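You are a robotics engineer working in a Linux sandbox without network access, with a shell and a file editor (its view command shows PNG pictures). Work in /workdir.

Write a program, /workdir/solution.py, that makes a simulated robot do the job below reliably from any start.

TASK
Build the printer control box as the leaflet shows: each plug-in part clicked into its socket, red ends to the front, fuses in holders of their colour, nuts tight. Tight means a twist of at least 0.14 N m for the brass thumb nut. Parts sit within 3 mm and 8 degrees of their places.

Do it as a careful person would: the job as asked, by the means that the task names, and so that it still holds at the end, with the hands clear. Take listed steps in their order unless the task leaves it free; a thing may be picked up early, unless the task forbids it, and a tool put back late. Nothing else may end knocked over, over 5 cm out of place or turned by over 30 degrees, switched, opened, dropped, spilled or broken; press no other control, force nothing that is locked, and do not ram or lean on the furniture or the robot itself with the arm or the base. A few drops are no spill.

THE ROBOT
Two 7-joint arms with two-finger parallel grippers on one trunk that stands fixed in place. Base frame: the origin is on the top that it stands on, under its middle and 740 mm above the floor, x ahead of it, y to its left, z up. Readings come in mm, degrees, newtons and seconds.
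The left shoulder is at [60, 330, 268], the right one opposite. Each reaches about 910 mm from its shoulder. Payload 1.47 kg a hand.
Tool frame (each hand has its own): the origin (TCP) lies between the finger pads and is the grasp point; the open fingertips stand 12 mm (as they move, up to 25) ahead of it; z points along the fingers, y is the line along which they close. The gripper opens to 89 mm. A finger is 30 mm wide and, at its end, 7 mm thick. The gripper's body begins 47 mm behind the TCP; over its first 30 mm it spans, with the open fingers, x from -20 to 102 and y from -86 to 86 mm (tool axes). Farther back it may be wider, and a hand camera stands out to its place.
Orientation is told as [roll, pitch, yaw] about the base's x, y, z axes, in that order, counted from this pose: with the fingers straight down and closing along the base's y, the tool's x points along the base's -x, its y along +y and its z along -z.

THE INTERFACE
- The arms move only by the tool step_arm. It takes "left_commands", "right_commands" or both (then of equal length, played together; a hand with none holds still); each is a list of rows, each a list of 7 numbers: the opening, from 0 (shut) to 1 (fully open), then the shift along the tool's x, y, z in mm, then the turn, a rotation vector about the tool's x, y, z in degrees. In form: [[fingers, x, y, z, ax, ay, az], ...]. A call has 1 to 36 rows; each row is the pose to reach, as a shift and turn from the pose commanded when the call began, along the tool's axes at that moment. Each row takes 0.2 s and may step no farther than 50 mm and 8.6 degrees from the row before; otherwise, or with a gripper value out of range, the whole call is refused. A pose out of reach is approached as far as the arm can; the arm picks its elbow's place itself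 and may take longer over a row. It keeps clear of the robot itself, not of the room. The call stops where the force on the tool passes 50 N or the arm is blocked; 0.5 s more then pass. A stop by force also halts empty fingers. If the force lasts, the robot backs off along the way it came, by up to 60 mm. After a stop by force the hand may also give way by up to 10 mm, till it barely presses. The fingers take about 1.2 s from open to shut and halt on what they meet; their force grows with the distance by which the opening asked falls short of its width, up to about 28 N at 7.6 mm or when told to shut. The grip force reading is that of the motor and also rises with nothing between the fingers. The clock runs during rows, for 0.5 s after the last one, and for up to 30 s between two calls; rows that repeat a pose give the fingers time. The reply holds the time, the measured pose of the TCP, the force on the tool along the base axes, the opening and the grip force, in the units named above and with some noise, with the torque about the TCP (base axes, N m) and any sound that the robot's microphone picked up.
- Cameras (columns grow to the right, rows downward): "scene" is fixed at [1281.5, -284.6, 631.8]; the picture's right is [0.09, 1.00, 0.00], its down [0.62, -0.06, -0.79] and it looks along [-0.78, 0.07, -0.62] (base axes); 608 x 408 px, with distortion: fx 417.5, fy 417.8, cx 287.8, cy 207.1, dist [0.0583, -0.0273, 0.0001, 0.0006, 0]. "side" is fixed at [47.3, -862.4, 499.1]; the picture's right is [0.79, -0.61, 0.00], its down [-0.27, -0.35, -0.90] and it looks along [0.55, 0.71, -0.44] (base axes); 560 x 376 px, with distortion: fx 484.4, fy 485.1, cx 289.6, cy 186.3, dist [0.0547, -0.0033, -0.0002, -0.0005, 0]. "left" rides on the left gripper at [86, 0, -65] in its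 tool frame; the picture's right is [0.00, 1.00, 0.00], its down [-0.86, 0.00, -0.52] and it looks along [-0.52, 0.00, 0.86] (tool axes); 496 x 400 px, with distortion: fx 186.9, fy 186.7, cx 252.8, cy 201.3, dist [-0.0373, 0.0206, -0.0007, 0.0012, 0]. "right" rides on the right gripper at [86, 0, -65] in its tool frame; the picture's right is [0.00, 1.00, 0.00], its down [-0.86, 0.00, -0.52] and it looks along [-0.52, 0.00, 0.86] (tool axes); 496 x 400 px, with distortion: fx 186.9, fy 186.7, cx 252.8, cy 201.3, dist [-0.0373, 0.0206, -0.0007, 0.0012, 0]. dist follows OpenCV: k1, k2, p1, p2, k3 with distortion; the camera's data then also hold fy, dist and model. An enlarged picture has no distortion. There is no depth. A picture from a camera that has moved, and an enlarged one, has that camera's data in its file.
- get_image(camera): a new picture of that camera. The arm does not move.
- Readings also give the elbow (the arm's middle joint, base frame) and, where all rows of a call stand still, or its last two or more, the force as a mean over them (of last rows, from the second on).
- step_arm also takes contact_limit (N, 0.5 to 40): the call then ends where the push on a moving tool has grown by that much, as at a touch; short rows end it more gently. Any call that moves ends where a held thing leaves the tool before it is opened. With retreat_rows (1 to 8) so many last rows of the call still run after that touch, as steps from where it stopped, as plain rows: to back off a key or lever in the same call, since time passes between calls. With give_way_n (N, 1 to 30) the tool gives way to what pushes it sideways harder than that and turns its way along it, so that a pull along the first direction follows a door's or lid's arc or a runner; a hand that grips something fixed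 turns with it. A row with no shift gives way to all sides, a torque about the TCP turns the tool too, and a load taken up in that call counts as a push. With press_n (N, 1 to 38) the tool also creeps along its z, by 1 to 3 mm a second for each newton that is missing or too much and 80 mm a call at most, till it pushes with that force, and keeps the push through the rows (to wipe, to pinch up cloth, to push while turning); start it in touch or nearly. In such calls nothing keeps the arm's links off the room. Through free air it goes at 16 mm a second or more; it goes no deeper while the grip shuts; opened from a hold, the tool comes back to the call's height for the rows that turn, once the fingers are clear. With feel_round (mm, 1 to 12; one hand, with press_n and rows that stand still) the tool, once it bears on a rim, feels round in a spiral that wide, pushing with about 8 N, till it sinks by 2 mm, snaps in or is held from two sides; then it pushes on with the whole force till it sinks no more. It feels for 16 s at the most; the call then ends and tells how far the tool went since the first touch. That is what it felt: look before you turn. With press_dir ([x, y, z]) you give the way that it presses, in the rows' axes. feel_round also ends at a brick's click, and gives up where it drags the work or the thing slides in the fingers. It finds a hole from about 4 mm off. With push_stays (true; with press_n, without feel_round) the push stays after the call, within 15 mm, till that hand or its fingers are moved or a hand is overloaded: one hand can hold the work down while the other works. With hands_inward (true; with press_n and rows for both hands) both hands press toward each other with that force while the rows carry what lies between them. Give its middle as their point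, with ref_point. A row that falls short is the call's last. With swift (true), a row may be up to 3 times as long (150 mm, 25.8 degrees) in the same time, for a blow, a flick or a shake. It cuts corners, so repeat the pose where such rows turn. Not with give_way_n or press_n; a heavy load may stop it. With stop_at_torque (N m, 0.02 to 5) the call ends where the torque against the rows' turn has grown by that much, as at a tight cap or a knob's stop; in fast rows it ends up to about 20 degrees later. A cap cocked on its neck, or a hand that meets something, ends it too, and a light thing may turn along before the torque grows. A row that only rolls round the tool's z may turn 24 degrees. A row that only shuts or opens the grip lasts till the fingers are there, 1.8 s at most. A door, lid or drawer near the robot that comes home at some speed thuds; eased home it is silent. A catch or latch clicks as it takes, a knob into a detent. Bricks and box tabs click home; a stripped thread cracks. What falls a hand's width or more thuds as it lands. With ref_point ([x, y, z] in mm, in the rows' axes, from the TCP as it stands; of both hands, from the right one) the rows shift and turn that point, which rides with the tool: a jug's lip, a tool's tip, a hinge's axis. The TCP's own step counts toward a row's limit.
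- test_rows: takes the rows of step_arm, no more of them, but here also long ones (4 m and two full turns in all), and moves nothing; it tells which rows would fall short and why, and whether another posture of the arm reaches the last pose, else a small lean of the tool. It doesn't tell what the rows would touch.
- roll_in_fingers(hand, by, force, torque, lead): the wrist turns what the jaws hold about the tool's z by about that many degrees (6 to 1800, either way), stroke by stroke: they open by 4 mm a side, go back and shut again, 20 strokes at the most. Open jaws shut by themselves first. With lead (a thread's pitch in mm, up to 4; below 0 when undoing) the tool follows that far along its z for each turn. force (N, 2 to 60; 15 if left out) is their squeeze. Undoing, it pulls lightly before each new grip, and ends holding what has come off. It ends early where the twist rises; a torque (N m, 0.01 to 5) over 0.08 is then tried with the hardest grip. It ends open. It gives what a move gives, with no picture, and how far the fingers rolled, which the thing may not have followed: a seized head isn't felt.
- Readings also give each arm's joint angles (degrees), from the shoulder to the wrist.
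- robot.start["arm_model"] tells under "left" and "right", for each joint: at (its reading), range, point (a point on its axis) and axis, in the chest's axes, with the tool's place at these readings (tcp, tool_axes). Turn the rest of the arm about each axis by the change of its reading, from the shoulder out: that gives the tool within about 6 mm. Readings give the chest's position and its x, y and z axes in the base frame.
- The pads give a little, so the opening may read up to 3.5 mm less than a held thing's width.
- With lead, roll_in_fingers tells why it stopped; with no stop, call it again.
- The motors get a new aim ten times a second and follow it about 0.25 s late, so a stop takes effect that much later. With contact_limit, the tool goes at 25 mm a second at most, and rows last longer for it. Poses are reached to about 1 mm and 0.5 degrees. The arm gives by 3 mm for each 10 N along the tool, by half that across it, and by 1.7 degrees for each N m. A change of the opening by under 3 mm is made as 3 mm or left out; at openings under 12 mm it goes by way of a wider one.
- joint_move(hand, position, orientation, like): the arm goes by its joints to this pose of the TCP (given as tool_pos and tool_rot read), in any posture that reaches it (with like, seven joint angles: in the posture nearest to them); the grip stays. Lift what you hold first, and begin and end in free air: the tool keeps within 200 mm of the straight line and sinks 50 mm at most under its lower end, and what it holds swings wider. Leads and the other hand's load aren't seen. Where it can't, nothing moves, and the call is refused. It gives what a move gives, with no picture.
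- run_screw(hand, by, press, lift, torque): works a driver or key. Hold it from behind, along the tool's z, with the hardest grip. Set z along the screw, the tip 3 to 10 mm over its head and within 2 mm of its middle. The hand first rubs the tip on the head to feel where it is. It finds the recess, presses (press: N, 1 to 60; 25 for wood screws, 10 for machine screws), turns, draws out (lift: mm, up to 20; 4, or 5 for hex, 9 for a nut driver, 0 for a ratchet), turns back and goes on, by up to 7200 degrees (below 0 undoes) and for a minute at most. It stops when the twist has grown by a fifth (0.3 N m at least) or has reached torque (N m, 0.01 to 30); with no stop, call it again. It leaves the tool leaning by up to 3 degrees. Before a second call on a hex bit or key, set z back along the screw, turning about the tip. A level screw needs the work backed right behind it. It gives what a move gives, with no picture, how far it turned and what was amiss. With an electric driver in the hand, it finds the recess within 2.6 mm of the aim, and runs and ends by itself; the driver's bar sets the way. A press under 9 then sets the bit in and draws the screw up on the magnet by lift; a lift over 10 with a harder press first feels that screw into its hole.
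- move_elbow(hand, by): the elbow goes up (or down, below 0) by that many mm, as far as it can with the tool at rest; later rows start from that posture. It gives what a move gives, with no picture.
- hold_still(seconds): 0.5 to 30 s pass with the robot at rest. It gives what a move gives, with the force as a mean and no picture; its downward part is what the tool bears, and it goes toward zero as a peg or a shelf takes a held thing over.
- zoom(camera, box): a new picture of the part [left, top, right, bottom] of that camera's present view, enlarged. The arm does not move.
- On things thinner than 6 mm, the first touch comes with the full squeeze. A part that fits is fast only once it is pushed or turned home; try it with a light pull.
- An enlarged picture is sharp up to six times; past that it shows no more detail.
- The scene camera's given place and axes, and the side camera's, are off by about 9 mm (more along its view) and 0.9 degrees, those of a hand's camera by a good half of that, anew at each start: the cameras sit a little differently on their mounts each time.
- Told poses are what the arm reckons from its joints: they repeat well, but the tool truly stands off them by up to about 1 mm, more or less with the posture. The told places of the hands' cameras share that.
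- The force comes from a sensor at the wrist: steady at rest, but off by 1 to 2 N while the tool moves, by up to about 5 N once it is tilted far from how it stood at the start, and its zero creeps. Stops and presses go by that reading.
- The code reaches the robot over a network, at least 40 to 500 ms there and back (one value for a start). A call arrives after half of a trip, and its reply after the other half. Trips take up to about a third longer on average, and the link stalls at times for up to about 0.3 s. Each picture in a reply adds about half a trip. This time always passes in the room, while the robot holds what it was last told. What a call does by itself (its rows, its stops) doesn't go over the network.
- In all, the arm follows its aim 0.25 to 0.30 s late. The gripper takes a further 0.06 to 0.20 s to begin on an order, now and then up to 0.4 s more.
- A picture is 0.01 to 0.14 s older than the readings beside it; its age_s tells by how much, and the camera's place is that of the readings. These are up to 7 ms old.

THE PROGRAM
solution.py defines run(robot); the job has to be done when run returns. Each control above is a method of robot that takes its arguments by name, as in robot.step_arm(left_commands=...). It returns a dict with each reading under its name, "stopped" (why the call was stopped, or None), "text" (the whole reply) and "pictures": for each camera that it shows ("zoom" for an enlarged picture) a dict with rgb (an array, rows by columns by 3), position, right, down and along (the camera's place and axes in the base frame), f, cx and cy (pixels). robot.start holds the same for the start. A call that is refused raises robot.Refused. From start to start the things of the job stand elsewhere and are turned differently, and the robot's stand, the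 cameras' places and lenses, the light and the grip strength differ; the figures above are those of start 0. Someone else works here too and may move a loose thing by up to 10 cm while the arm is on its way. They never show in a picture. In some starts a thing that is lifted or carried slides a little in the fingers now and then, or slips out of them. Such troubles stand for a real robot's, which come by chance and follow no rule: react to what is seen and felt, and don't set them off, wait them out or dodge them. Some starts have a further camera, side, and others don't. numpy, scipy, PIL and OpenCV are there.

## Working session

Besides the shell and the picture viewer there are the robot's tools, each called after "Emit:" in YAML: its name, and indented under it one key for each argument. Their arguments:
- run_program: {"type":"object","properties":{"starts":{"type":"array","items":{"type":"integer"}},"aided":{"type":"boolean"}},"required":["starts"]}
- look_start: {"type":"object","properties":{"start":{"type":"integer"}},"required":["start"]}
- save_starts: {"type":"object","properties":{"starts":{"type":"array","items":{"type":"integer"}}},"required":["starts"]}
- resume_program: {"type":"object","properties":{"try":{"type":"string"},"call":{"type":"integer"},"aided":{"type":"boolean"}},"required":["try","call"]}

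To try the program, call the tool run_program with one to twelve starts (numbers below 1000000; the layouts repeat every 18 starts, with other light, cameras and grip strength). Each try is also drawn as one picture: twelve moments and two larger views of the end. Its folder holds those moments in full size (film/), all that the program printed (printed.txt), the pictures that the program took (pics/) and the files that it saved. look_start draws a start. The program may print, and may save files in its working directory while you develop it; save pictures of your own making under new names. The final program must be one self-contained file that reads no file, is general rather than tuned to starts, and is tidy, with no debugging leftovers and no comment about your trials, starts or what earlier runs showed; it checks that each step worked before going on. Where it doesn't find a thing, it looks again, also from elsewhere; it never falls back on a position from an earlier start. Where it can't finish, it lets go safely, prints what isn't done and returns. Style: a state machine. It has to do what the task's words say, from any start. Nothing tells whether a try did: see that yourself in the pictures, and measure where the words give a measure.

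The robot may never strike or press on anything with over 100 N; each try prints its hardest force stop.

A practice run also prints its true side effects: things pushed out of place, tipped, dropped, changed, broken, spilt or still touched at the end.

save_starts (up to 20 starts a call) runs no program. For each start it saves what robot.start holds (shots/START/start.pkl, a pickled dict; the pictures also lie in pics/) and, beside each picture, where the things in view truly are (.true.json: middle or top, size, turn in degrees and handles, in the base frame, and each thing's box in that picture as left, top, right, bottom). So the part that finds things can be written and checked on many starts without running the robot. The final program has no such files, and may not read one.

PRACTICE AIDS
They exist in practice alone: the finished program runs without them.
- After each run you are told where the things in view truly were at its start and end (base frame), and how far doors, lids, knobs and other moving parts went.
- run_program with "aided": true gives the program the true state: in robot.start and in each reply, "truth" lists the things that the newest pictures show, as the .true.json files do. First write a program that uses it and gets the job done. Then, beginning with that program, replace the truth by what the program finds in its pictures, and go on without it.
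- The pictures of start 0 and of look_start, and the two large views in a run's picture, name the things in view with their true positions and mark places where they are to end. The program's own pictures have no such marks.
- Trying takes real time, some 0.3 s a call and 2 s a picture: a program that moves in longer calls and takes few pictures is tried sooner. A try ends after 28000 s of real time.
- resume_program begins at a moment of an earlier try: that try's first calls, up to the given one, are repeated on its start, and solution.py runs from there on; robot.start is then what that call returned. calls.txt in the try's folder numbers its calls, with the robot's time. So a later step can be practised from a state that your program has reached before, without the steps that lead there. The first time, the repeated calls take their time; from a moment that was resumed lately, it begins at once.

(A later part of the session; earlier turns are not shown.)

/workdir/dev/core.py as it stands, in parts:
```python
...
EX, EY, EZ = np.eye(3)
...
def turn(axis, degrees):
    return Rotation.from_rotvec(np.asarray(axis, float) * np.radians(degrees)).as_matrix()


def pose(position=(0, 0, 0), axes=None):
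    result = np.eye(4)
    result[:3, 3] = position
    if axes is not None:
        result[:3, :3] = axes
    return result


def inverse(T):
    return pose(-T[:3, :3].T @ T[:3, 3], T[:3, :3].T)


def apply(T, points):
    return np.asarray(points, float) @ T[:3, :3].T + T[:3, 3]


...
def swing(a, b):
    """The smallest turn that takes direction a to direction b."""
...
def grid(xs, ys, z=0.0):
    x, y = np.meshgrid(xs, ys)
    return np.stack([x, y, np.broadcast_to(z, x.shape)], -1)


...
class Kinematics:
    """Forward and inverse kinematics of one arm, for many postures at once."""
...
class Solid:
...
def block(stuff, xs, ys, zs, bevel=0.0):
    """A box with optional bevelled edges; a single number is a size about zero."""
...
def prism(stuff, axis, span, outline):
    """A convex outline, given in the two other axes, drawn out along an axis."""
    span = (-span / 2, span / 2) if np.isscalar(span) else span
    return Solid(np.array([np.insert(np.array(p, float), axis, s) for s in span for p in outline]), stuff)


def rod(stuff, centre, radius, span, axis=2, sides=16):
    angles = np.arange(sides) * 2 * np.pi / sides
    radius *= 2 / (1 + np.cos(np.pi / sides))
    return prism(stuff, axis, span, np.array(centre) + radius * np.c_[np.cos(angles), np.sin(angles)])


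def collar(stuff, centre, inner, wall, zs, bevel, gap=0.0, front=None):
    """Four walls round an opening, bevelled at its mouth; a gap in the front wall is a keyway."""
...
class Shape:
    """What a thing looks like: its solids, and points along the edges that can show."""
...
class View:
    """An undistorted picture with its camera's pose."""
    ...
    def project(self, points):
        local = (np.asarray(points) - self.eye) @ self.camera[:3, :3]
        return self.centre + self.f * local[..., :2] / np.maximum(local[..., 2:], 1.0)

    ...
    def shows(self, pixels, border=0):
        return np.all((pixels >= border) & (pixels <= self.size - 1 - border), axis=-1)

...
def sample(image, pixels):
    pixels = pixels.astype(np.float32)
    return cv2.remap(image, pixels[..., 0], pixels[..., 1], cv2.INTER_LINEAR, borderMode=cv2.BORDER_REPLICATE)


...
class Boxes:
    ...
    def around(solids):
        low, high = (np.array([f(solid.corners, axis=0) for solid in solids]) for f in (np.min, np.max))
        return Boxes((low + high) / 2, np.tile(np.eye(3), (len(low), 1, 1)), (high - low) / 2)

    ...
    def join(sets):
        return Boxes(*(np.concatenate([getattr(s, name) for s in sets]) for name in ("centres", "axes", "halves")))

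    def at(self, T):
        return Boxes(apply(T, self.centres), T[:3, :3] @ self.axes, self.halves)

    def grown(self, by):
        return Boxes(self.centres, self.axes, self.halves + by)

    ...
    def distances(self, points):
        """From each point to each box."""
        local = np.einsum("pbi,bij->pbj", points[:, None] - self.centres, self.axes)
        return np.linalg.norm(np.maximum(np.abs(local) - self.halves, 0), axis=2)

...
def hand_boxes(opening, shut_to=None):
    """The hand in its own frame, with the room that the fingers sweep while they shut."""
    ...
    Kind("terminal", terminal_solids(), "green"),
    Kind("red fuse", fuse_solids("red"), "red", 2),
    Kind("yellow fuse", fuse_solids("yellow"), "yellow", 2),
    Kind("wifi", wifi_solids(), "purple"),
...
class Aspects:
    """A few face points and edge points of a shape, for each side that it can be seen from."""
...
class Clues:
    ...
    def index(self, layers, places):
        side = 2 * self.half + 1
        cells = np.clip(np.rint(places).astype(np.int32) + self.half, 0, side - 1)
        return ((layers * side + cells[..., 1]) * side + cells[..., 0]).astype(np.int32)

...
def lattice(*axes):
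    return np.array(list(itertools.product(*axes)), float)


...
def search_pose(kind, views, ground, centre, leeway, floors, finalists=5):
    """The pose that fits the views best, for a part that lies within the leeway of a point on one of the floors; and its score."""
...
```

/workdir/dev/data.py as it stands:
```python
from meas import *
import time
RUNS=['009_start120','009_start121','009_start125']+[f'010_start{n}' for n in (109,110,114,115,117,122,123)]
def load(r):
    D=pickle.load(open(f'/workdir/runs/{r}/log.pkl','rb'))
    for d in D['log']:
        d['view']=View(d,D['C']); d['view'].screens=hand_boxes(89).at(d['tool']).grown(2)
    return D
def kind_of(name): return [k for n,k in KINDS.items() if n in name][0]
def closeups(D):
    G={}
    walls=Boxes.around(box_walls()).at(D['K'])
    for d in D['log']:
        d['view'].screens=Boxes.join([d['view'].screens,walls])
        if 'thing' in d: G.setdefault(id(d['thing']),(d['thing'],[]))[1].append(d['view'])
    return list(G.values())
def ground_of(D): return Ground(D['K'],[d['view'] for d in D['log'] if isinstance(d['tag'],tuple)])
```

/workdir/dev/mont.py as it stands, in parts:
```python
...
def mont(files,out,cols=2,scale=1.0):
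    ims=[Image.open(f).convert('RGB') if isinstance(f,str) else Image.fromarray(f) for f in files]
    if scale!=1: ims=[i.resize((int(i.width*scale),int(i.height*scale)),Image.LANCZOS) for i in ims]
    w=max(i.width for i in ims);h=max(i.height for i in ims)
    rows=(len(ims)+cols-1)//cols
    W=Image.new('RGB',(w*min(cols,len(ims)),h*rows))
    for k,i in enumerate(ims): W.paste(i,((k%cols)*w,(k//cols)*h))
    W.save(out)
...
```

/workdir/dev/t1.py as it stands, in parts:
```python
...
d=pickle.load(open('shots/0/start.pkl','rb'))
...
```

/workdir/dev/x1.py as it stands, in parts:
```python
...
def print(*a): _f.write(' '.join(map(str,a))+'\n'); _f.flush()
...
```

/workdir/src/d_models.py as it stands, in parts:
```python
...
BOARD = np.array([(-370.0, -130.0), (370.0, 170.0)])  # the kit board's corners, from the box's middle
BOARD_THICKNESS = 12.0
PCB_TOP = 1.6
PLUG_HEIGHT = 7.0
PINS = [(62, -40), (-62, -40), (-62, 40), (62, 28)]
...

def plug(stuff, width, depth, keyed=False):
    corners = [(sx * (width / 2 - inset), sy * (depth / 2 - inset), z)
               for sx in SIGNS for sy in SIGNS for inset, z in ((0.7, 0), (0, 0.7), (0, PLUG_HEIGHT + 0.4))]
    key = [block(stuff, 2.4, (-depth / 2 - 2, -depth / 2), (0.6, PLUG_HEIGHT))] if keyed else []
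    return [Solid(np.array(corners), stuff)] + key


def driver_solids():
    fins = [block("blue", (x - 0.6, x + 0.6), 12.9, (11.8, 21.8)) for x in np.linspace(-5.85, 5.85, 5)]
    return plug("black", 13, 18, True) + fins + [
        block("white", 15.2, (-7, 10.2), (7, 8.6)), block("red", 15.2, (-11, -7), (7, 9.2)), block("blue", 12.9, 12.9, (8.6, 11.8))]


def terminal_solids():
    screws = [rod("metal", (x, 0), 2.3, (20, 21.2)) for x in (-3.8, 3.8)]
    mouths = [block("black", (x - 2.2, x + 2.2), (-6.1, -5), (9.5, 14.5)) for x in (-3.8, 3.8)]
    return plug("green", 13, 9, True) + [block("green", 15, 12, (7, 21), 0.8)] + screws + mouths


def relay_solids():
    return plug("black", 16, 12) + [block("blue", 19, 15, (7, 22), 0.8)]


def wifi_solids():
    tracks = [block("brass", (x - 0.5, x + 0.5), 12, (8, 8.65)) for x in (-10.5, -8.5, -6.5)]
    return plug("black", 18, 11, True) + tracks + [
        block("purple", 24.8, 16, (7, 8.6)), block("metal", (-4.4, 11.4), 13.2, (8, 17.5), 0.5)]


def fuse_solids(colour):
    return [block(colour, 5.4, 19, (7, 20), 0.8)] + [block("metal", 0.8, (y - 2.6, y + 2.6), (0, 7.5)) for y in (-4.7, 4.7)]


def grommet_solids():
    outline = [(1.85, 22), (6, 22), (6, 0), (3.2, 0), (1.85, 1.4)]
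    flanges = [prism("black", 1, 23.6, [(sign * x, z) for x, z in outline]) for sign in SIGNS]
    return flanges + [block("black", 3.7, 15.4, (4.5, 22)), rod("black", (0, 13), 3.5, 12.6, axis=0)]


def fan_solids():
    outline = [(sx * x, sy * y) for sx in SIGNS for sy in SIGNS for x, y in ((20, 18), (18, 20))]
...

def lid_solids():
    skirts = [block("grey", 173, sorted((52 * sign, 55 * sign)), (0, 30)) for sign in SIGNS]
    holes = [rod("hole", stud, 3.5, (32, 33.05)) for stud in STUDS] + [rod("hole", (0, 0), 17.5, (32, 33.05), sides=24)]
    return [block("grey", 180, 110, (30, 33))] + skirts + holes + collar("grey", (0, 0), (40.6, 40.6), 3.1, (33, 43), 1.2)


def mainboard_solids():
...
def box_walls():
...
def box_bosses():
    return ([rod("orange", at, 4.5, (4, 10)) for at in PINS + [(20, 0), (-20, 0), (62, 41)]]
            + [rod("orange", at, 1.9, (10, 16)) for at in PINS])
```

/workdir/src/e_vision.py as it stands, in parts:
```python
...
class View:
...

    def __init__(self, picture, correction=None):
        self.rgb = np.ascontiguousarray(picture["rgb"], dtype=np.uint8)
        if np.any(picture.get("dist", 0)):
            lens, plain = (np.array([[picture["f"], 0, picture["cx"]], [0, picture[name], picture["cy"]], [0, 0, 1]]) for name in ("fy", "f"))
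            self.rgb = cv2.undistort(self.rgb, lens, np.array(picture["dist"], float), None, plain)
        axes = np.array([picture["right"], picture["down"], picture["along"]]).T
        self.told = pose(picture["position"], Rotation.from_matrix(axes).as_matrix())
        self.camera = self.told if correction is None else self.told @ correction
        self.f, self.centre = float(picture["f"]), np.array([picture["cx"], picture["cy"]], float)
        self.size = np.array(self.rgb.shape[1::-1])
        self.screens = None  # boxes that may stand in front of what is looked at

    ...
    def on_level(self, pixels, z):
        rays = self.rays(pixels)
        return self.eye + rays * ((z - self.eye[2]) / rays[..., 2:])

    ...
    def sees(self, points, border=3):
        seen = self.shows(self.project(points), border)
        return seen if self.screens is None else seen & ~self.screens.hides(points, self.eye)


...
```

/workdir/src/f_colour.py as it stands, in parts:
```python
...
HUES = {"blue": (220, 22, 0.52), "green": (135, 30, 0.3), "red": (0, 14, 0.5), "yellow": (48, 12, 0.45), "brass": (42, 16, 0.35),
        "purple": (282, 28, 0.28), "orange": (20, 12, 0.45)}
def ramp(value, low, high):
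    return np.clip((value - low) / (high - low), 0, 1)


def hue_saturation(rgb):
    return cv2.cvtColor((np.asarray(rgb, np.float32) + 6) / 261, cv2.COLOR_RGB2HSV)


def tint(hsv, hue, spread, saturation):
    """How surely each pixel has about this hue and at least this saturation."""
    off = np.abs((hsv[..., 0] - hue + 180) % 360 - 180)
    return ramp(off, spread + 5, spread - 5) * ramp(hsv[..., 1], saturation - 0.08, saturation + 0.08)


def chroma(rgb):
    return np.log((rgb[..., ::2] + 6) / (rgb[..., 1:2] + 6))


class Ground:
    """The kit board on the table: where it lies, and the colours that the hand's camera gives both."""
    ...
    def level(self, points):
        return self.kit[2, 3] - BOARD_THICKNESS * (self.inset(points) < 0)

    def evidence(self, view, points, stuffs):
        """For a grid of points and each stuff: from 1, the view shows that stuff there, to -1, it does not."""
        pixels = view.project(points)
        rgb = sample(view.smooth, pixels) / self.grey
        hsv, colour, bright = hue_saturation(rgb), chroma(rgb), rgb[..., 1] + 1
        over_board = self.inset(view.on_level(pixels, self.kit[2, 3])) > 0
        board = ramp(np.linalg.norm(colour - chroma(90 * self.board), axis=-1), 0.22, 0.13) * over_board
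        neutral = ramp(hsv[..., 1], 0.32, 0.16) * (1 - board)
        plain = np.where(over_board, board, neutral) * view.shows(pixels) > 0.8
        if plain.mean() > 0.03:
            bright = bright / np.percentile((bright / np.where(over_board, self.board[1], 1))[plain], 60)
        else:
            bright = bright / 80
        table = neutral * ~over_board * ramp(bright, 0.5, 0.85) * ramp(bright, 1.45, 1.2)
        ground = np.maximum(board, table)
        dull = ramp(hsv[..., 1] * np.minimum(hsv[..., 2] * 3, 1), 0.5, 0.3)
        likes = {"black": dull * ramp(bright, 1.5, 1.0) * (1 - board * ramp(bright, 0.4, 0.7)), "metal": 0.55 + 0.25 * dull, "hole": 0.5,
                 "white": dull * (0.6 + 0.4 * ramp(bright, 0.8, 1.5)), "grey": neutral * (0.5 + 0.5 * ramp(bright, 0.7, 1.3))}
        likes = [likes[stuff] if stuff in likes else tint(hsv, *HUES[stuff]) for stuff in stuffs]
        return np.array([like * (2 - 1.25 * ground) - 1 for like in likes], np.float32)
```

View /workdir/start0/pics/000_scene.png

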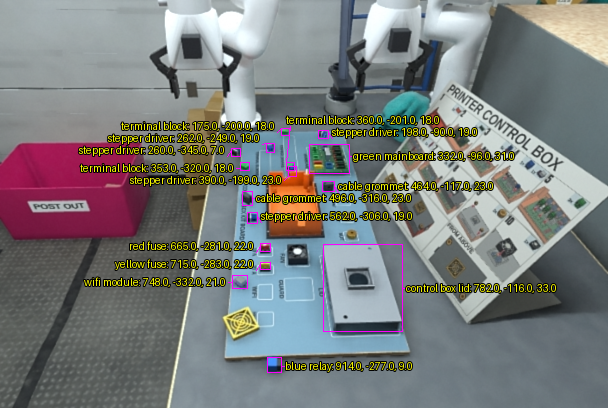

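```bash
cd /workdir && python3 - <<'E'
import re
p='src/d_models.py'; s=open(p).read()
a=s.index('def plug('); b=s.index('def lid_solids')
s=s[:a]+'''def plug(stuff, width, depth, keyed=False):
    corners = [(sx * (width / 2 - inset), sy * (depth / 2 - inset), z)
               for sx in SIGNS for sy in SIGNS for inset, z in ((0.7, 0), (0, 0.7), (0, PLUG_HEIGHT + 0.4))]
    key = [block(stuff, 2.6, (-depth / 2 - 1.8, -depth / 2), (0.6, PLUG_HEIGHT))] if keyed else []
    return [Solid(np.array(corners), stuff)] + key


def driver_solids():
    fins = [block("blue", (x - 0.7, x + 0.7), 12.9, (11.8, 21.7)) for x in np.linspace(-5.8, 5.8, 5)]
    return plug("black", 13, 18, True) + fins + [
        block("white", 15, (-7, 10.3), (7, 8.6)), block("red", 15, (-10.9, -7), (7, 9.1)), block("blue", 13, 12.9, (8.6, 11.8))]


def terminal_solids():
    screws = [rod("metal", (x, 0), 1.9, (20, 21.05)) for x in (-3.8, 3.8)]
    mouths = [block("black", (x - 2.6, x + 2.6), (-6.1, -5), (9.5, 14.5)) for x in (-3.8, 3.8)]
    return plug("green", 13, 9, True) + [block("green", 15, 12, (7, 21), 0.8)] + screws + mouths


def relay_solids():
    return plug("black", 16, 12) + [block("blue", 19, 15, (7, 22), 0.6)]


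def wifi_solids():
    tracks = [block("brass", (x - 0.5, x + 0.5), 12, (8, 8.65)) for x in (-11, -9, -7)]
    return plug("black", 18, 11, True) + tracks + [
        block("purple", 24.8, 15.9, (7, 8.6)), block("metal", (-4.5, 11.5), 13, (8, 17.5), 0.5)]


def fuse_solids(colour):
    return [block(colour, 5.5, 19, (6.8, 20), 0.8)] + [block("metal", 0.8, (y - 2.6, y + 2.6), (0, 7.5)) for y in (-4.6, 4.6)]


def grommet_solids():
    outline = [(1.85, 21.7), (6, 21.7), (6, 0), (3.2, 0), (1.85, 1.4)]
    flanges = [prism("black", 1, 23.6, [(sign * x, z) for x, z in outline]) for sign in SIGNS]
    return flanges + [block("black", 3.7, 15.4, (4.2, 21.7)), rod("black", (0, 12.6), 3.1, 12.6, axis=0)]


def fan_solids():
    outline = [(sx * x, sy * y) for sx in SIGNS for sy in SIGNS for x, y in ((20, 18), (18, 20))]
    marks = [rod("metal", (16 * sx, 16 * sy), 1.4, (19, 20.05)) for sx in SIGNS for sy in SIGNS]
    return marks + [prism("black", 2, (0, 20), outline), rod("white", (0, 0), 7.7, (19, 20.2), sides=24),
                    rod("black", (0, 0), 18.4, (19, 20.1), sides=32)]


def guard_solids():
    bars = [prism("yellow", 2, (7.4, 8.95), [(sign * x, y) for x, y in ((-21, -19.9), (-19.9, -21), (21, 19.9), (19.9, 21))])
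            for sign in SIGNS]
    return collar("yellow", (0, 0), (40.5, 40.5), 3.3, (9, 0), 0.8) + bars


def nut_solids():
    return [rod("brass", (0, 0), 9.6, (0, 12), sides=24), rod("black", (0, 0), 2.8, (-0.05, 12.05))]


'''+s[b:]
open(p,'w').write(s)
p='src/f_colour.py'; s=open(p).read()
s=s.replace('''        ground = np.maximum(board, table)
''','''        board *= ramp(bright, 0.45, 0.8)
        ground = np.maximum(board, table)
''').replace('(1 - board * ramp(bright, 0.4, 0.7))','(1 - board)')
open(p,'w').write(s)
E
cat dev/s1.py; cat > dev/v1.py <<'E'
from data import *
ims=[]
for r in sys.argv[1:]:
    D=load(r); K=D['K']; g=ground_of(D); print(r,g.grey,g.board)
    vs=[d['view'] for d in D['log'] if isinstance(d['tag'],tuple)]
    P=apply(K,grid(np.arange(-490,490,1.),np.arange(300,-230,-1.),0.)); P[...,2]=g.level(P)+8
    S=np.array([np.where(v.shows(v.project(P))[...,None],sample(v.rgb,v.project(P)),np.nan) for v in vs],np.float32)
    print(len(vs),[int(v.f) for v in vs])
    ims.append(np.nan_to_num(np.nanmedian(S,0)).astype('uint8'))
mont(ims,'/tmp/a.png',1)
E
OMP_NUM_THREADS=1 python3 dev/v1.py 010_start110 010_start115 2>&1 | grep -v Warn
```

```text
from data import *
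import os
from multiprocessing import Pool
only=sys.argv[1].split(',') if len(sys.argv)>1 and sys.argv[1] else None
NV=int(sys.argv[2]) if len(sys.argv)>2 else 3
def job(r):
    D=load(r); g=ground_of(D); rng=np.random.default_rng(0); out=[]
    for i,(t,vs) in enumerate(closeups(D)):
        k=kind_of(t['name']); c=np.array(t['centre'])+np.r_[rng.uniform(-3,3,2),0]
        if only and k.name not in only: continue
        ins=g.inset(c); z=g.kit[2,3]
        floors=[z+8] if k.name=='mainboard' else [z] if ins>k.shape.radius else [z-12] if ins<-k.shape.radius else [z-12,z-8,z-4,z]
        k.aspects; t0=time.process_time(); T,s=search_pose(k,vs[:NV],g,c,8 if 'tilt' in t else 14,floors); dt=time.process_time()-t0
        al=sorted(search_pose.all,key=lambda x:-x[1]); 
        other=[x[1] for x in al if min(angle_between(x[0],T@pose(axes=S)) for S in k.symmetries)>25]
        out.append(dict(run=r,i=i,kind=k.name,T=T,s=s,margin=s-(other[0] if other else 0),t=t,dt=dt,err=apply(T,k.shape.middle)-t['centre'],dtilt=tilt_of(T)-t.get('tilt',0),
            dyaw=(heading(T[:3,0])-t.get('yaw',0)+180/len(k.symmetries))%(360/len(k.symmetries))-180/len(k.symmetries)))
    return out
if __name__=='__main__':
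    with Pool(2) as p: R=sum(p.map(job,RUNS),[])
    pickle.dump(R,open('/tmp/s1.pkl','wb'))
    for k in KINDS:
        rs=[r for r in R if r['kind']==k]
        if not rs: continue
        bad=[r for r in rs if abs(r['dtilt'])>5 or ('tilt' in r['t'] and np.linalg.norm(r['err'])>3)]
        good=[r for r in rs if not any(r is b for b in bad)]
        print(k,len(rs),'bad',len(bad),'dt %.2f'%np.mean([r['dt'] for r in rs]),'score',np.percentile([r['s'] for r in good] or [0],[0,10,50]),'margin',np.percentile([r['margin'] for r in good] or [0],[0,10,50]),'err',np.mean([r['err'] for r in good],0),np.std([r['err'] for r in good],0),'yaw>8:',sum(abs(r['dyaw'])>8 for r in good))
        for r in bad[:5]: print('    ',r['run'][-3:],r['i'],'s %.2f m %.2f'%(r['s'],r['margin']),r['err'],r['t'].get('tilt'),round(r['dtilt']))
  ims.append(np.nan_to_num(np.nanmedian(S,0)).astype('uint8'))
010_start110 [1.02 1.   0.97] [1.3  1.62 1.86]
35 [357, 740, 350, 767, 345, 681, 359, 725, 354, 769, 347, 708, 355, 697, 356, 770, 349, 736, 359, 781, 365, 790, 376, 722, 362, 785, 372, 732, 376, 729, 361, 785, 370, 725, 374]
010_start115 [0.95 1.   1.11] [1.23 1.46 1.65]
35 [376, 763, 388, 793, 385, 715, 377, 740, 388, 794, 385, 744, 376, 711, 386, 803, 390, 768, 752, 400, 811, 407, 755, 396, 752, 402, 822, 407, 755, 396, 805, 401, 810, 398, 391]
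```

View /tmp/a.png

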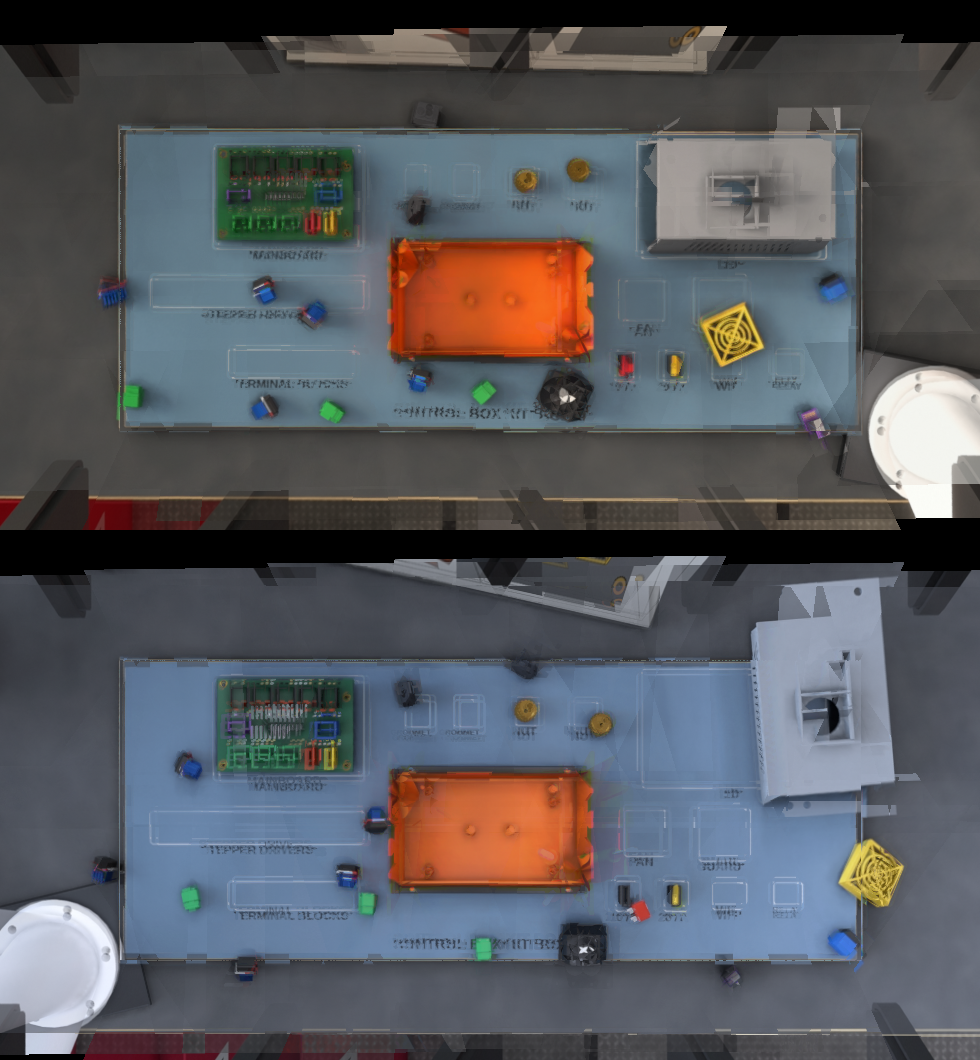

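```bash
cd /workdir && cat > dev/v2.py <<'E'
from data import *
import json
D=load('010_start110')
S=pickle.load(open('shots/0/start.pkl','rb'))
v=View(S['pictures']['scene']); w=View(S['pictures']['side'])
mont([v.rgb[40:360,330:],w.rgb[20:300,100:420],View(S['pictures']['left']).rgb[:320,:300]],'/tmp/a.png',3,1.5)
E
python3 dev/v2.py
```

```text
(no output)
```

View /tmp/a.png

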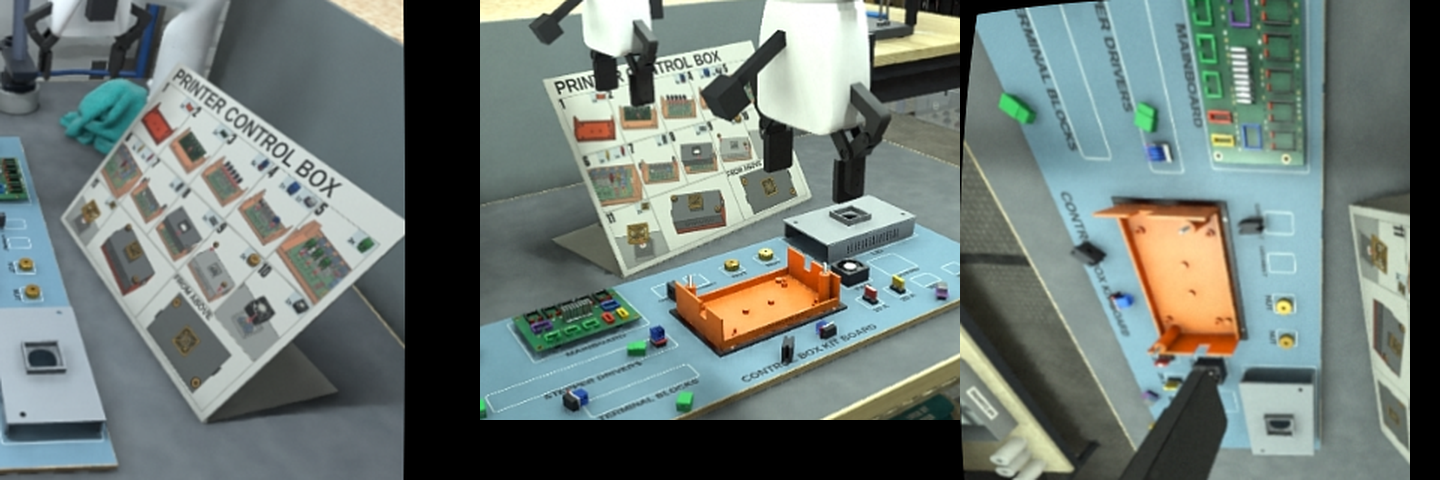

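```bash
cd /workdir && cat >> dev/v2.py <<'E'
a=np.array([(62,217),(205,422),(177,60),(410,218)])/1.5+(330,40); b=(np.array([(626,275),(812,196),(543,79),(752,40)])-(480,0))/1.5+(100,20)
def C(x): return apply(pose((x[0],x[1],0),turn(EZ,x[2])@turn(EX,-x[3])),[(-x[4]/2,0,0),(x[4]/2,0,0),(-x[4]/2,0,x[5]),(x[4]/2,0,x[5])])
r=least_squares(lambda x:np.r_[(v.project(C(x))+x[6:8]-a).ravel(),(w.project(C(x))+x[8:10]-b).ravel(),x[6:]/8],[600,0,0,30,420,300,0,0,0,0]); print(r.x,r.fun)
E
python3 dev/v2.py
```

```text
[650.06  40.53   9.72  29.33 419.52 304.63  -0.06  -7.56   7.91  -0.4 ] [-0.18  0.7   0.03 -2.11 -0.3  -0.64  0.46  2.17 -0.24  1.32 -0.1   0.65  0.68 -0.94 -0.46 -1.03 -0.01 -0.94  0.99 -0.05]
```

```bash
cd /workdir && cat > src/g_kinds.py <<'E'
# ----------------------------------------------------------------------------
# Kinds of parts
# ----------------------------------------------------------------------------
@dataclass
class Handle:
    """A block of a part that the fingers can shut on, along one of the part's axes."""

    axis: int
    low: np.ndarray
    high: np.ndarray
    cost: float

    @property
    def width(self):
        return (self.high - self.low)[self.axis]


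def handles(axes, xs, ys, zs, cost=0.0):
    corners = block("", xs, ys, zs).corners
    return [Handle("xyz".index(axis), corners.min(0), corners.max(0), cost) for axis in axes]


class Kind:
    """A kind of part: its shape, the colour that marks it out, its handles and the ways it can lie."""

    def __init__(self, name, count, solids, mark, grips, symmetry=1, tumbles=True):
        self.name, self.count, self.mark, self.handles, self.tumbles = name, count, mark, grips, tumbles
        self.shape = Shape(solids, 1.0 if tumbles else 2.5)
        self.boxes = Boxes.around(solids)
        self.symmetries = np.array([turn(EZ, 360 * k / symmetry) for k in range(symmetry)])
        ups = [up for up in itertools.product((0, 1, -1), repeat=3) if any(up)]
        self.rests = [swing(up, EZ) for up in (ups if tumbles else ups[:1])]

    @cached_property
    def aspects(self):
        return Aspects(self.shape)


KINDS = {kind.name: kind for kind in (
    Kind("mainboard", 1, mainboard_solids(), "green", handles("y", 36, (-9, 3), (2, 21.6)), tumbles=False),
    Kind("lid", 1, lid_solids(), "grey", handles("xy", 46.8, 46.8, (33, 43)), 2, tumbles=False),
    Kind("guard", 1, guard_solids(), "yellow", handles("x", 47.1, 47.1, (0, 9)), 4),
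    Kind("fan", 1, fan_solids(), "black", handles("x", 40, 40, (0, 20)) + handles("z", 40, 40, (0, 20), 3), 4),
    Kind("nut", 2, nut_solids(), "brass", handles("x", 19.2, 8, (0, 12)) + handles("z", 14, 14, (0, 12), 3), 24),
    Kind("driver", 5, driver_solids(), "blue", handles("xy", 13, 12.9, (9, 21.7)) + handles("xy", 15, (-10.9, 10.3), (7, 8.6), 1)
         + handles("z", 13, 12.9, (0, 21.7), 1)),
    Kind("relay", 1, relay_solids(), "blue", handles("xy", 19, 15, (7, 22)) + handles("z", 16, 12, (0, 22), 1), 2),
    Kind("terminal", 3, terminal_solids(), "green", handles("xy", 15, 12, (7, 21)) + handles("z", 13, 9, (0, 21), 1)),
    Kind("red fuse", 1, fuse_solids("red"), "red", handles("xy", 5.5, 19, (7, 20)), 2),
    Kind("yellow fuse", 1, fuse_solids("yellow"), "yellow", handles("xy", 5.5, 19, (7, 20)), 2),
    Kind("wifi", 1, wifi_solids(), "purple", handles("xy", (-4.5, 11.5), 13, (8.6, 17.5)) + handles("xy", 24.8, 15.9, (7, 8.6), 2)
         + handles("z", (-4.5, 9), 11, (0, 17.5), 1)),
    Kind("grommet", 2, grommet_solids(), "black", handles("xy", 12, 23.6, (0, 21.7)) + handles("z", 12, 23.6, (0, 21.7), 1), 2))}


@dataclass(eq=False)
class Thing:
    """One part, where it was last seen."""

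    kind: Kind
    pose: np.ndarray
    score: float = 1.0

    @property
    def middle(self):
        return apply(self.pose, self.kind.shape.middle)

    @property
    def boxes(self):
        return self.kind.boxes.at(self.pose)

    @property
    def corners(self):
        return apply(self.pose, self.kind.shape.hull)


E
cat > src/l_bench.py <<'E'
# ----------------------------------------------------------------------------
# The bench: what stands where
# ----------------------------------------------------------------------------
LEAFLET_WIDTH, LEAFLET_HEIGHT, LEAFLET_LEAN = 420.0, 305.0, 28.0
SEARCH_AREA = np.array([(-510.0, -216.0), (510.0, 300.0)])  # from the box's middle
FOUND = 0.42  # the score from which a part counts as seen


def fuse_holders():
    return [wall for at in FUSE_HOLDERS for wall in collar("black", at, (4, 15.4), 3, (0, 5.5), 0.8)]


def robot_boxes(shoulders):
    solids = [block("", 104, 104, (-30, 60)), block("", (-30, 85), 56, (-30, 120)), block("", 40, 40, (0, 700))]
    for x, y, _ in shoulders:
        solids.append(block("", (x - 80, x + 82), (y - 62, y + 62), (-30, 0)))
    slab = Boxes.around([block("", 100, 26, (0, 330)), block("", 126, 33, (0, 14))])
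    return Boxes.join([Boxes.around(solids)] + [slab.at(pose((x, y, 0), turn(EZ, yaw))) for x, y, _ in shoulders for yaw in range(0, 180, 30)])


class Bench:
    """The fixed things, and the parts that have been found."""

    def __init__(self, kit, shoulders):
        self.kit, self.to_kit = kit, inverse(kit)
        self.ground = None
        self.things = []
        self.mistaken = []  # finds that a close look did not bear out
        self.floor = Boxes.around([block("", *BOARD.T, (-100, 0)), block("", 2400, 2400, (-300, -BOARD_THICKNESS))]).at(kit)
        self.fixtures = Boxes.join([Boxes.around(box_walls() + box_bosses() + fuse_holders()).at(kit), robot_boxes(shoulders)])
        self.beyond = Boxes.around([block("", 1600, (SEARCH_AREA[1, 1], 900), (-50, 70))]).at(kit)
        self.leaflet = self.leaflet_boxes(0, BOARD[1, 1], 0, 740)
        self.unexplored = Boxes.around([block("", *SEARCH_AREA.T, (0, 55))]).at(kit)

    def leaflet_boxes(self, x, y, yaw, width=LEAFLET_WIDTH):
        foot = self.kit @ pose((x, y, -BOARD_THICKNESS), turn(EZ, yaw) @ turn(EX, -LEAFLET_LEAN))
        return Boxes.around([block("", width + 16, (-1, 200), (0, LEAFLET_HEIGHT))]).at(foot)

    def standing(self, without=()):
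        """All that rises above the table and the kit board."""
        return Boxes.join([self.fixtures, self.leaflet] + [thing.boxes for thing in self.things if thing not in without])

    def obstacles(self, without=()):
        return Boxes.join([self.floor, self.beyond, self.standing(without)] + ([] if self.things else [self.unexplored]))

    def of_kind(self, kind):
        return [thing for thing in self.things if thing.kind is kind]

    def screen(self, views, without=()):
        for view in views:
            view.screens = Boxes.join([view.hand, self.standing(without)])

    def floors(self, kind, point, leeway):
        """The levels on which a part near a point may rest."""
        top, inset, reach = self.kit[2, 3], self.ground.inset(point), leeway + kind.shape.radius
        if kind.name == "mainboard":
            return [top + MAINBOARD_RISE]
        if np.all(np.abs(apply(self.to_kit, point)[:2]) < (90, 55)):
            return list(top + np.arange(4, 62, 4.0))
        return [top] if inset > reach else [top - BOARD_THICKNESS] if inset < -reach else list(top - np.arange(0, 13, 4.0))

    def find_leaflet(self, views):
        """Its foot is where the dark table ends behind the kit board, along a line of its width."""
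        points = grid(np.arange(-520, 520, 2.0), np.arange(150, 420, 2.0), -BOARD_THICKNESS)
        flat = apply(self.kit, points)
        total, count = np.zeros(points.shape[:2]), np.zeros(points.shape[:2])
        for view in views:
            view.screens = Boxes.join([view.hand] + [thing.boxes.grown(3) for thing in self.of_kind(KINDS["lid"])])
            seen = view.shows(view.project(flat), 3) & (self.ground.inset(view.on_level(view.project(flat), self.kit[2, 3])) < -2)
            if seen.sum() > 500:
                seen[seen] = view.sees(flat[seen])
                total += seen * (2 * ramp(sample(view.smooth, view.project(flat))[..., 1] / self.ground.table_tone(view), 1.25, 1.6) - 1)
                count += seen
        paper = (total / np.maximum(count, 1)).astype(np.float32)
        along = np.linspace(-0.49, 0.49, 30) * LEAFLET_WIDTH
        ends = np.array([-0.5, 0.5]) * LEAFLET_WIDTH
        probes = [(lattice(along, (3, 6)), 1), (lattice(along, (-3, -10, -20)), -1),
                  (lattice(ends * 0.985, range(4, 40, 6)), 0.2), (lattice(ends * 1.03, range(-10, 10, 6)), -0.2)]
        lines = lattice(np.arange(-200, 201, 8.0), np.arange(BOARD[1, 1], 350, 2.0), np.arange(-25, 25.1, 1.0))
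        lines = lines[lines[:, 1] - LEAFLET_WIDTH / 2 * np.abs(np.sin(np.radians(lines[:, 2]))) > BOARD[1, 1]]
        middles, ways = lines[:, :1] + 1j * lines[:, 1:2] - complex(*points[0, 0, :2]), np.exp(1j * np.radians(lines[:, 2:]))
        scores = 0
        for offsets, weight in probes:
            cells = (middles + ways * (offsets @ (1, 1j))) / 2
            scores = scores + weight * ndimage.map_coordinates(paper, [cells.imag, cells.real], order=0).mean(1)
        if scores.max() > 0.8:
            self.leaflet = self.leaflet_boxes(*lines[np.argmax(scores)])
        self.dbg = lines[np.argmax(scores)], scores.max(), paper

    def chart(self, views, marks):
        """A grid over the search area, and how much of each mark the views show at its points."""
        points = apply(self.kit, grid(*(np.arange(*span, 3.0) for span in SEARCH_AREA.T)))
        points[..., 2] = self.ground.level(points) + 9
        self.screen(views)
        total, count = np.zeros((len(marks), *points.shape[:2])), np.zeros(points.shape[:2])
        for view in views:
            seen = view.shows(view.project(points), 3)
            seen[seen] = view.sees(points[seen])
            for window in ndimage.find_objects(seen.astype(int)):
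                shares = np.maximum(self.ground.evidence(view, points[window], marks), 0)
                total[(..., *window)] += shares * seen[window]
                count += seen
        return points, dict(zip(marks, total / np.maximum(count, min(2, len(views)))))

    def best_views(self, views, point, radius, count=4):
        """The sharpest views of a point, each from another side."""
        rim = point + radius * np.array([EX, -EX, EY, -EY, 0 * EZ])
        worth = np.array([view.sees(rim).mean() ** 3 * view.f / np.linalg.norm(view.eye - point) for view in views])
        chosen = []
        while len(chosen) < count and worth.max() > 0.1:
            chosen.append(views[np.argmax(worth)])
            worth *= [ramp(np.linalg.norm(view.eye - chosen[-1].eye), 10, 100) for view in views]
        return chosen

    def candidates(self, views, points, chart, kinds):
        """Poses for these kinds, tried where their mark shows most."""
        radius = max(kind.shape.radius for kind in kinds)
        chart = cv2.GaussianBlur(chart, (0, 0), radius / 9)
        lacking = sum(kind.count - len(self.of_kind(kind)) for kind in kinds)
        found = []
        for _ in range(lacking + 7):
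            peak = np.unravel_index(np.argmax(chart), chart.shape)
            if chart[peak] < 0.02 or sum(thing.score > FOUND + 0.2 for thing in found) >= lacking:
                break
            centre, leeway = points[peak] + (0, 0, radius / 6 * (radius > 50)), 4 + radius / 3
            chart[np.linalg.norm(points - points[peak], axis=2) < 1.1 * radius] = 0
            chosen = self.best_views(views, centre, 0.7 * radius)
            if chosen:
                rivals = [Thing(kind, *search_pose(kind, chosen, self.ground, centre, leeway, self.floors(kind, centre, leeway), 3))
                          for kind in kinds]
                best = max(rivals, key=lambda thing: thing.score)
                twins = [thing for thing in found if np.linalg.norm(thing.middle - best.middle) < 0.7 * radius]
                if all(twin.score < best.score for twin in twins):
                    found = [thing for thing in found if thing not in twins] + [best]
        return found

    def discover(self, views):
        """Adds the parts that the views show and that are still unaccounted for, the large ones first."""
        for smallest, largest in ((50, 200), (0, 50)):
            kinds = [k for k in KINDS.values() if len(self.of_kind(k)) < k.count and smallest < k.shape.radius < largest]
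            if kinds:
                points, charts = self.chart(views, sorted({kind.mark for kind in kinds}))
            for (mark, _), group in itertools.groupby(kinds, key=lambda kind: (kind.mark, kind.shape.radius > 22)):
                found = self.candidates(views, points, charts[mark], list(group))
                self.log += found
                for thing in sorted(found, key=lambda thing: -thing.score):
                    doubted = any(old.kind is thing.kind and np.linalg.norm(old.middle - thing.middle) < 6 for old in self.mistaken)
                    if thing.score > FOUND + (0.15 if doubted else -0.15) and len(self.of_kind(thing.kind)) < thing.kind.count:
                        self.things.append(thing)
                        near = np.linalg.norm(points - thing.middle, axis=2) < thing.kind.shape.radius + 20
                        near[near] = thing.boxes.distances(points[near]).min(1) < 4 + thing.kind.shape.radius / 10
                        for chart in charts.values():
                            chart[near] = 0
                self.screen(views)
            if smallest and kinds:
                self.find_leaflet(views)


E
python3 - <<'E'
p='src/d_models.py'; s=open(p).read()
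s=s.replace('PCB_TOP = 1.6\n','FUSE_HOLDERS = [(135, -66), (185, -66)]  # on the kit board\nMAINBOARD_RISE = 8.0  # of its supports on the kit board\nPCB_TOP = 1.6\n'); open(p,'w').write(s)
p='src/e_vision.py'; s=open(p).read()
s=s.replace('def __init__(self, picture, correction=None):','def __init__(self, picture, correction=None, hand=None):').replace("        self.screens = None  #","        self.screens = self.hand = hand  #"); open(p,'w').write(s)
p='src/f_colour.py'; s=open(p).read()
a=s.index('    def evidence(')
s=s[:a]+'''    def read(self, view, pixels):
        """For some pixels: their colours, and how much they have the hue of the board and of the table."""
        rgb = sample(view.smooth, pixels) / self.grey
        hsv = hue_saturation(rgb)
        over_board = self.inset(view.on_level(pixels, self.kit[2, 3])) > 0
        board = ramp(np.linalg.norm(chroma(rgb) - chroma(90 * self.board), axis=-1), 0.22, 0.13) * over_board
        return rgb[..., 1] + 1, hsv, board, ramp(hsv[..., 1], 0.32, 0.16) * ~over_board

    def table_tone(self, view, pixels=None):
        """How bright the table is, or would be, among the pixels or in the whole view."""
        whole = pixels is None
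        pixels = grid(np.arange(4, view.size[0], 9), np.arange(4, view.size[1], 9))[..., :2] if whole else pixels
        bright, _, board, table = self.read(view, pixels)
        plain = (np.maximum(board, table) > 0.8) & view.shows(pixels) & (self.inset(view.on_level(pixels, self.kit[2, 3])) > (-40 if whole else -200))
        if plain.mean() < 0.03:
            return 80.0 if whole else self.table_tone(view)
        return np.percentile((bright / np.where(board > 0.8, self.board[1], 1))[plain], 60)

    def evidence(self, view, points, stuffs):
        """For a grid of points and each stuff: from 1, the view shows that stuff there, to -1, it does not."""
        pixels = view.project(points)
        bright, hsv, board, table = self.read(view, pixels)
        bright = bright / self.table_tone(view, pixels[::3, ::3])
        board, table = board * ramp(bright, 0.55, 0.95), table * ramp(bright, 0.5, 0.85) * ramp(bright, 1.45, 1.2)
        dull = ramp(hsv[..., 1] * np.minimum(hsv[..., 2] * 3, 1), 0.5, 0.3)
        likes = {"black": dull * ramp(bright, 1.5, 1.0) * (1 - board), "metal": 0.55 + 0.25 * dull, "hole": 0.5,
                 "white": dull * (0.6 + 0.4 * ramp(bright, 0.8, 1.5)),
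                 "grey": ramp(hsv[..., 1], 0.32, 0.16) * (1 - board) * (0.5 + 0.5 * ramp(bright, 0.7, 1.3))}
        likes = [likes[stuff] if stuff in likes else tint(hsv, *HUES[stuff]) for stuff in stuffs]
        return np.array([like * (2 - 1.25 * np.maximum(board, table)) - 1 for like in likes], np.float32)


'''
open(p,'w').write(s)
p='dev/data.py'; s=open(p).read()
s=s.replace("d['view']=View(d,D['C']); d['view'].screens=hand_boxes(89).at(d['tool']).grown(2)","d['view']=View(d,D['C'],hand_boxes(89).at(d['tool']).grown(2))"); open(p,'w').write(s)
E
cat > dev/v3.py <<'E'
from data import *
from multiprocessing import Pool
def job(r):
    D=load(r); K=D['K']; t0=time.process_time()
    B=Bench(K,[Kinematics(D['start'],s).shoulder for s in ('left','right')]); B.log=[]
    vs=[d['view'] for d in D['log'] if isinstance(d['tag'],tuple)]
    B.ground=Ground(K,vs); B.discover(vs)
    s=f"{r} cpu {time.process_time()-t0:.0f} n={len(B.things)} leaflet {B.dbg[0]} {B.dbg[1]:.2f}\n  "
    truth=[t for t in D['log'][10].get('truth') or []]+[t for d in D['log'] if isinstance(d['tag'],tuple) for t in d.get('truth') or []]
    for k in KINDS.values():
        s+=k.name[:5]+' '
        for t in sorted(B.log,key=lambda t:-t.score):
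            if t.kind is not k or (t.score<0.25 and t not in B.things): continue
            tr=[np.linalg.norm((t.middle-x['centre'])[:2]) for x in truth if k.name in x['name']]
            s+=('' if t in B.things else '-')+f"{t.score*100:.0f}"+('!' if tr and (min(tr)>5)==(t in B.things) else '')+' '
    P=apply(K,grid(np.arange(-490,490,2.),np.arange(300,-230,-2.),0.)); P[...,2]=B.ground.level(P)+8
    seen=np.array([v.shows(v.project(P)) for v in vs])[...,None]
    im=(np.sum(seen*[sample(v.rgb,v.project(P)) for v in vs],0)/np.maximum(seen.sum(0),1)).astype('uint8')
    for t in B.things:
        c=(apply(inverse(K),t.corners)[:,:2]-(-490,300))*(.5,-.5); cv2.polylines(im,[cv2.convexHull(c.astype('int32'))],True,(255,0,255))
    x,y,yaw=B.dbg[0]; e=((np.array([[x,y]])+np.outer([-210,210],turn(EZ,yaw)[:2,0]))-(-490,300))*(.5,-.5); cv2.polylines(im,[e.astype('int32')],False,(255,0,0))
    return s,im
if __name__=='__main__':
    with Pool(2) as p: R=p.map(job,sys.argv[1:] or RUNS)
    for s,_ in R: print(s)
    mont([r[1] for r in R],'/tmp/a.png',3)
E
OMP_NUM_THREADS=1 python3 dev/v3.py
```

```text
009_start120 cpu 17 n=20 leaflet [-184.  264.    0.] 0.80
  mainb 73 lid 96 guard 84 fan 95 nut 91 76 -36 drive 83 79 77 75 62 relay 89 termi 92 89 82 red f 67 -49 yello 89 wifi 53 -40 -30 gromm 81! 65! 
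009_start121 cpu 15 n=20 leaflet [-40. 234.  -2.] 1.71
  mainb 66 lid 35! guard 99 fan 91 nut 79 76 -50 drive 86 80 77 68 67 relay 84 termi 94 89 85 red f 80! -61! -44 yello 91 wifi 62 gromm 92 87! 
009_start125 cpu 16 n=20 leaflet [-24. 216.  -3.] 0.91
  mainb 81 lid 89 guard 52 fan 102 nut 100 82 drive 84 83 83 83 82 relay 103 termi 94 94 90 red f 93 yello 70 wifi 56 gromm 90 82! 
010_start109 cpu 13 n=20 leaflet [-16. 224.   7.] 1.73
  mainb 65 lid 84 guard 73 fan 103 nut 92 73 drive 84 80 74 72 67 relay 87 termi 94 91 83 red f 72 yello 71 wifi 64 gromm 81 68! -55 
010_start110 cpu 26 n=20 leaflet [  8. 242.  -2.] 2.01
  mainb 59 lid 79 guard 82 fan 77 nut 69 58 -39 drive 67 65 60 59 45 relay 69 termi 91 81 80 red f 60! -59 -59 -58 -43! yello 66 wifi 46 gromm 96! 63 
010_start114 cpu 26 n=20 leaflet [ 16. 246.  11.] 1.53
  mainb 50 lid 70 guard 81 fan 91 nut 63 52 -48 drive 64 62 61 57 57 relay 81 -35 termi 79 72 68 red f 59 -33 -28 -28 -27 -26 yello 82 wifi 59 -33 gromm 79 66 
010_start115 cpu 27 n=20 leaflet [-40. 254. -11.] 1.10
  mainb 48 lid 32 guard 103 fan 96 nut 77 61 -39 drive 68 62 61 60 59 relay 93 termi 87 85 80 red f 90 yello 82 wifi 55 gromm 88! 75! -57! -50 -50 -49! -36 
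010_start117 cpu 20 n=20 leaflet [-16. 214.   1.] 1.82
  mainb 75 lid 45! guard 106 fan 63 nut 102 99 drive 76 75 72 68 59 relay 84 termi 97 84 75 red f 68 -40 yello 97 wifi 58 -34 gromm 99! 65! 
010_start122 cpu 15 n=20 leaflet [ 40. 254.  12.] 1.21
  mainb 72 lid 88 guard 94 fan 101 -36 nut 79 71 drive 89 89 85 76 66 relay 96 termi 92 91 89 red f 100 -43 yello 67 wifi 53 gromm 65! 63! -51 
010_start123 cpu 36 n=20 leaflet [  0. 234.  -5.] 1.16
  mainb 34 lid 80 guard 60 fan 77 -56 -50 -42 nut 65 51 -43 -40 drive 56 55 53! 50! 37 -36 -36 relay 57! termi 66! 62! 48! -46 -45 -45 -29 red f 48! -42 -42 -40 -39 -39 -37 -34 yello 71 wifi 39! -39 -31 gromm 66! 61! -54 -51 -51 -50 -50 -40 -29 
```

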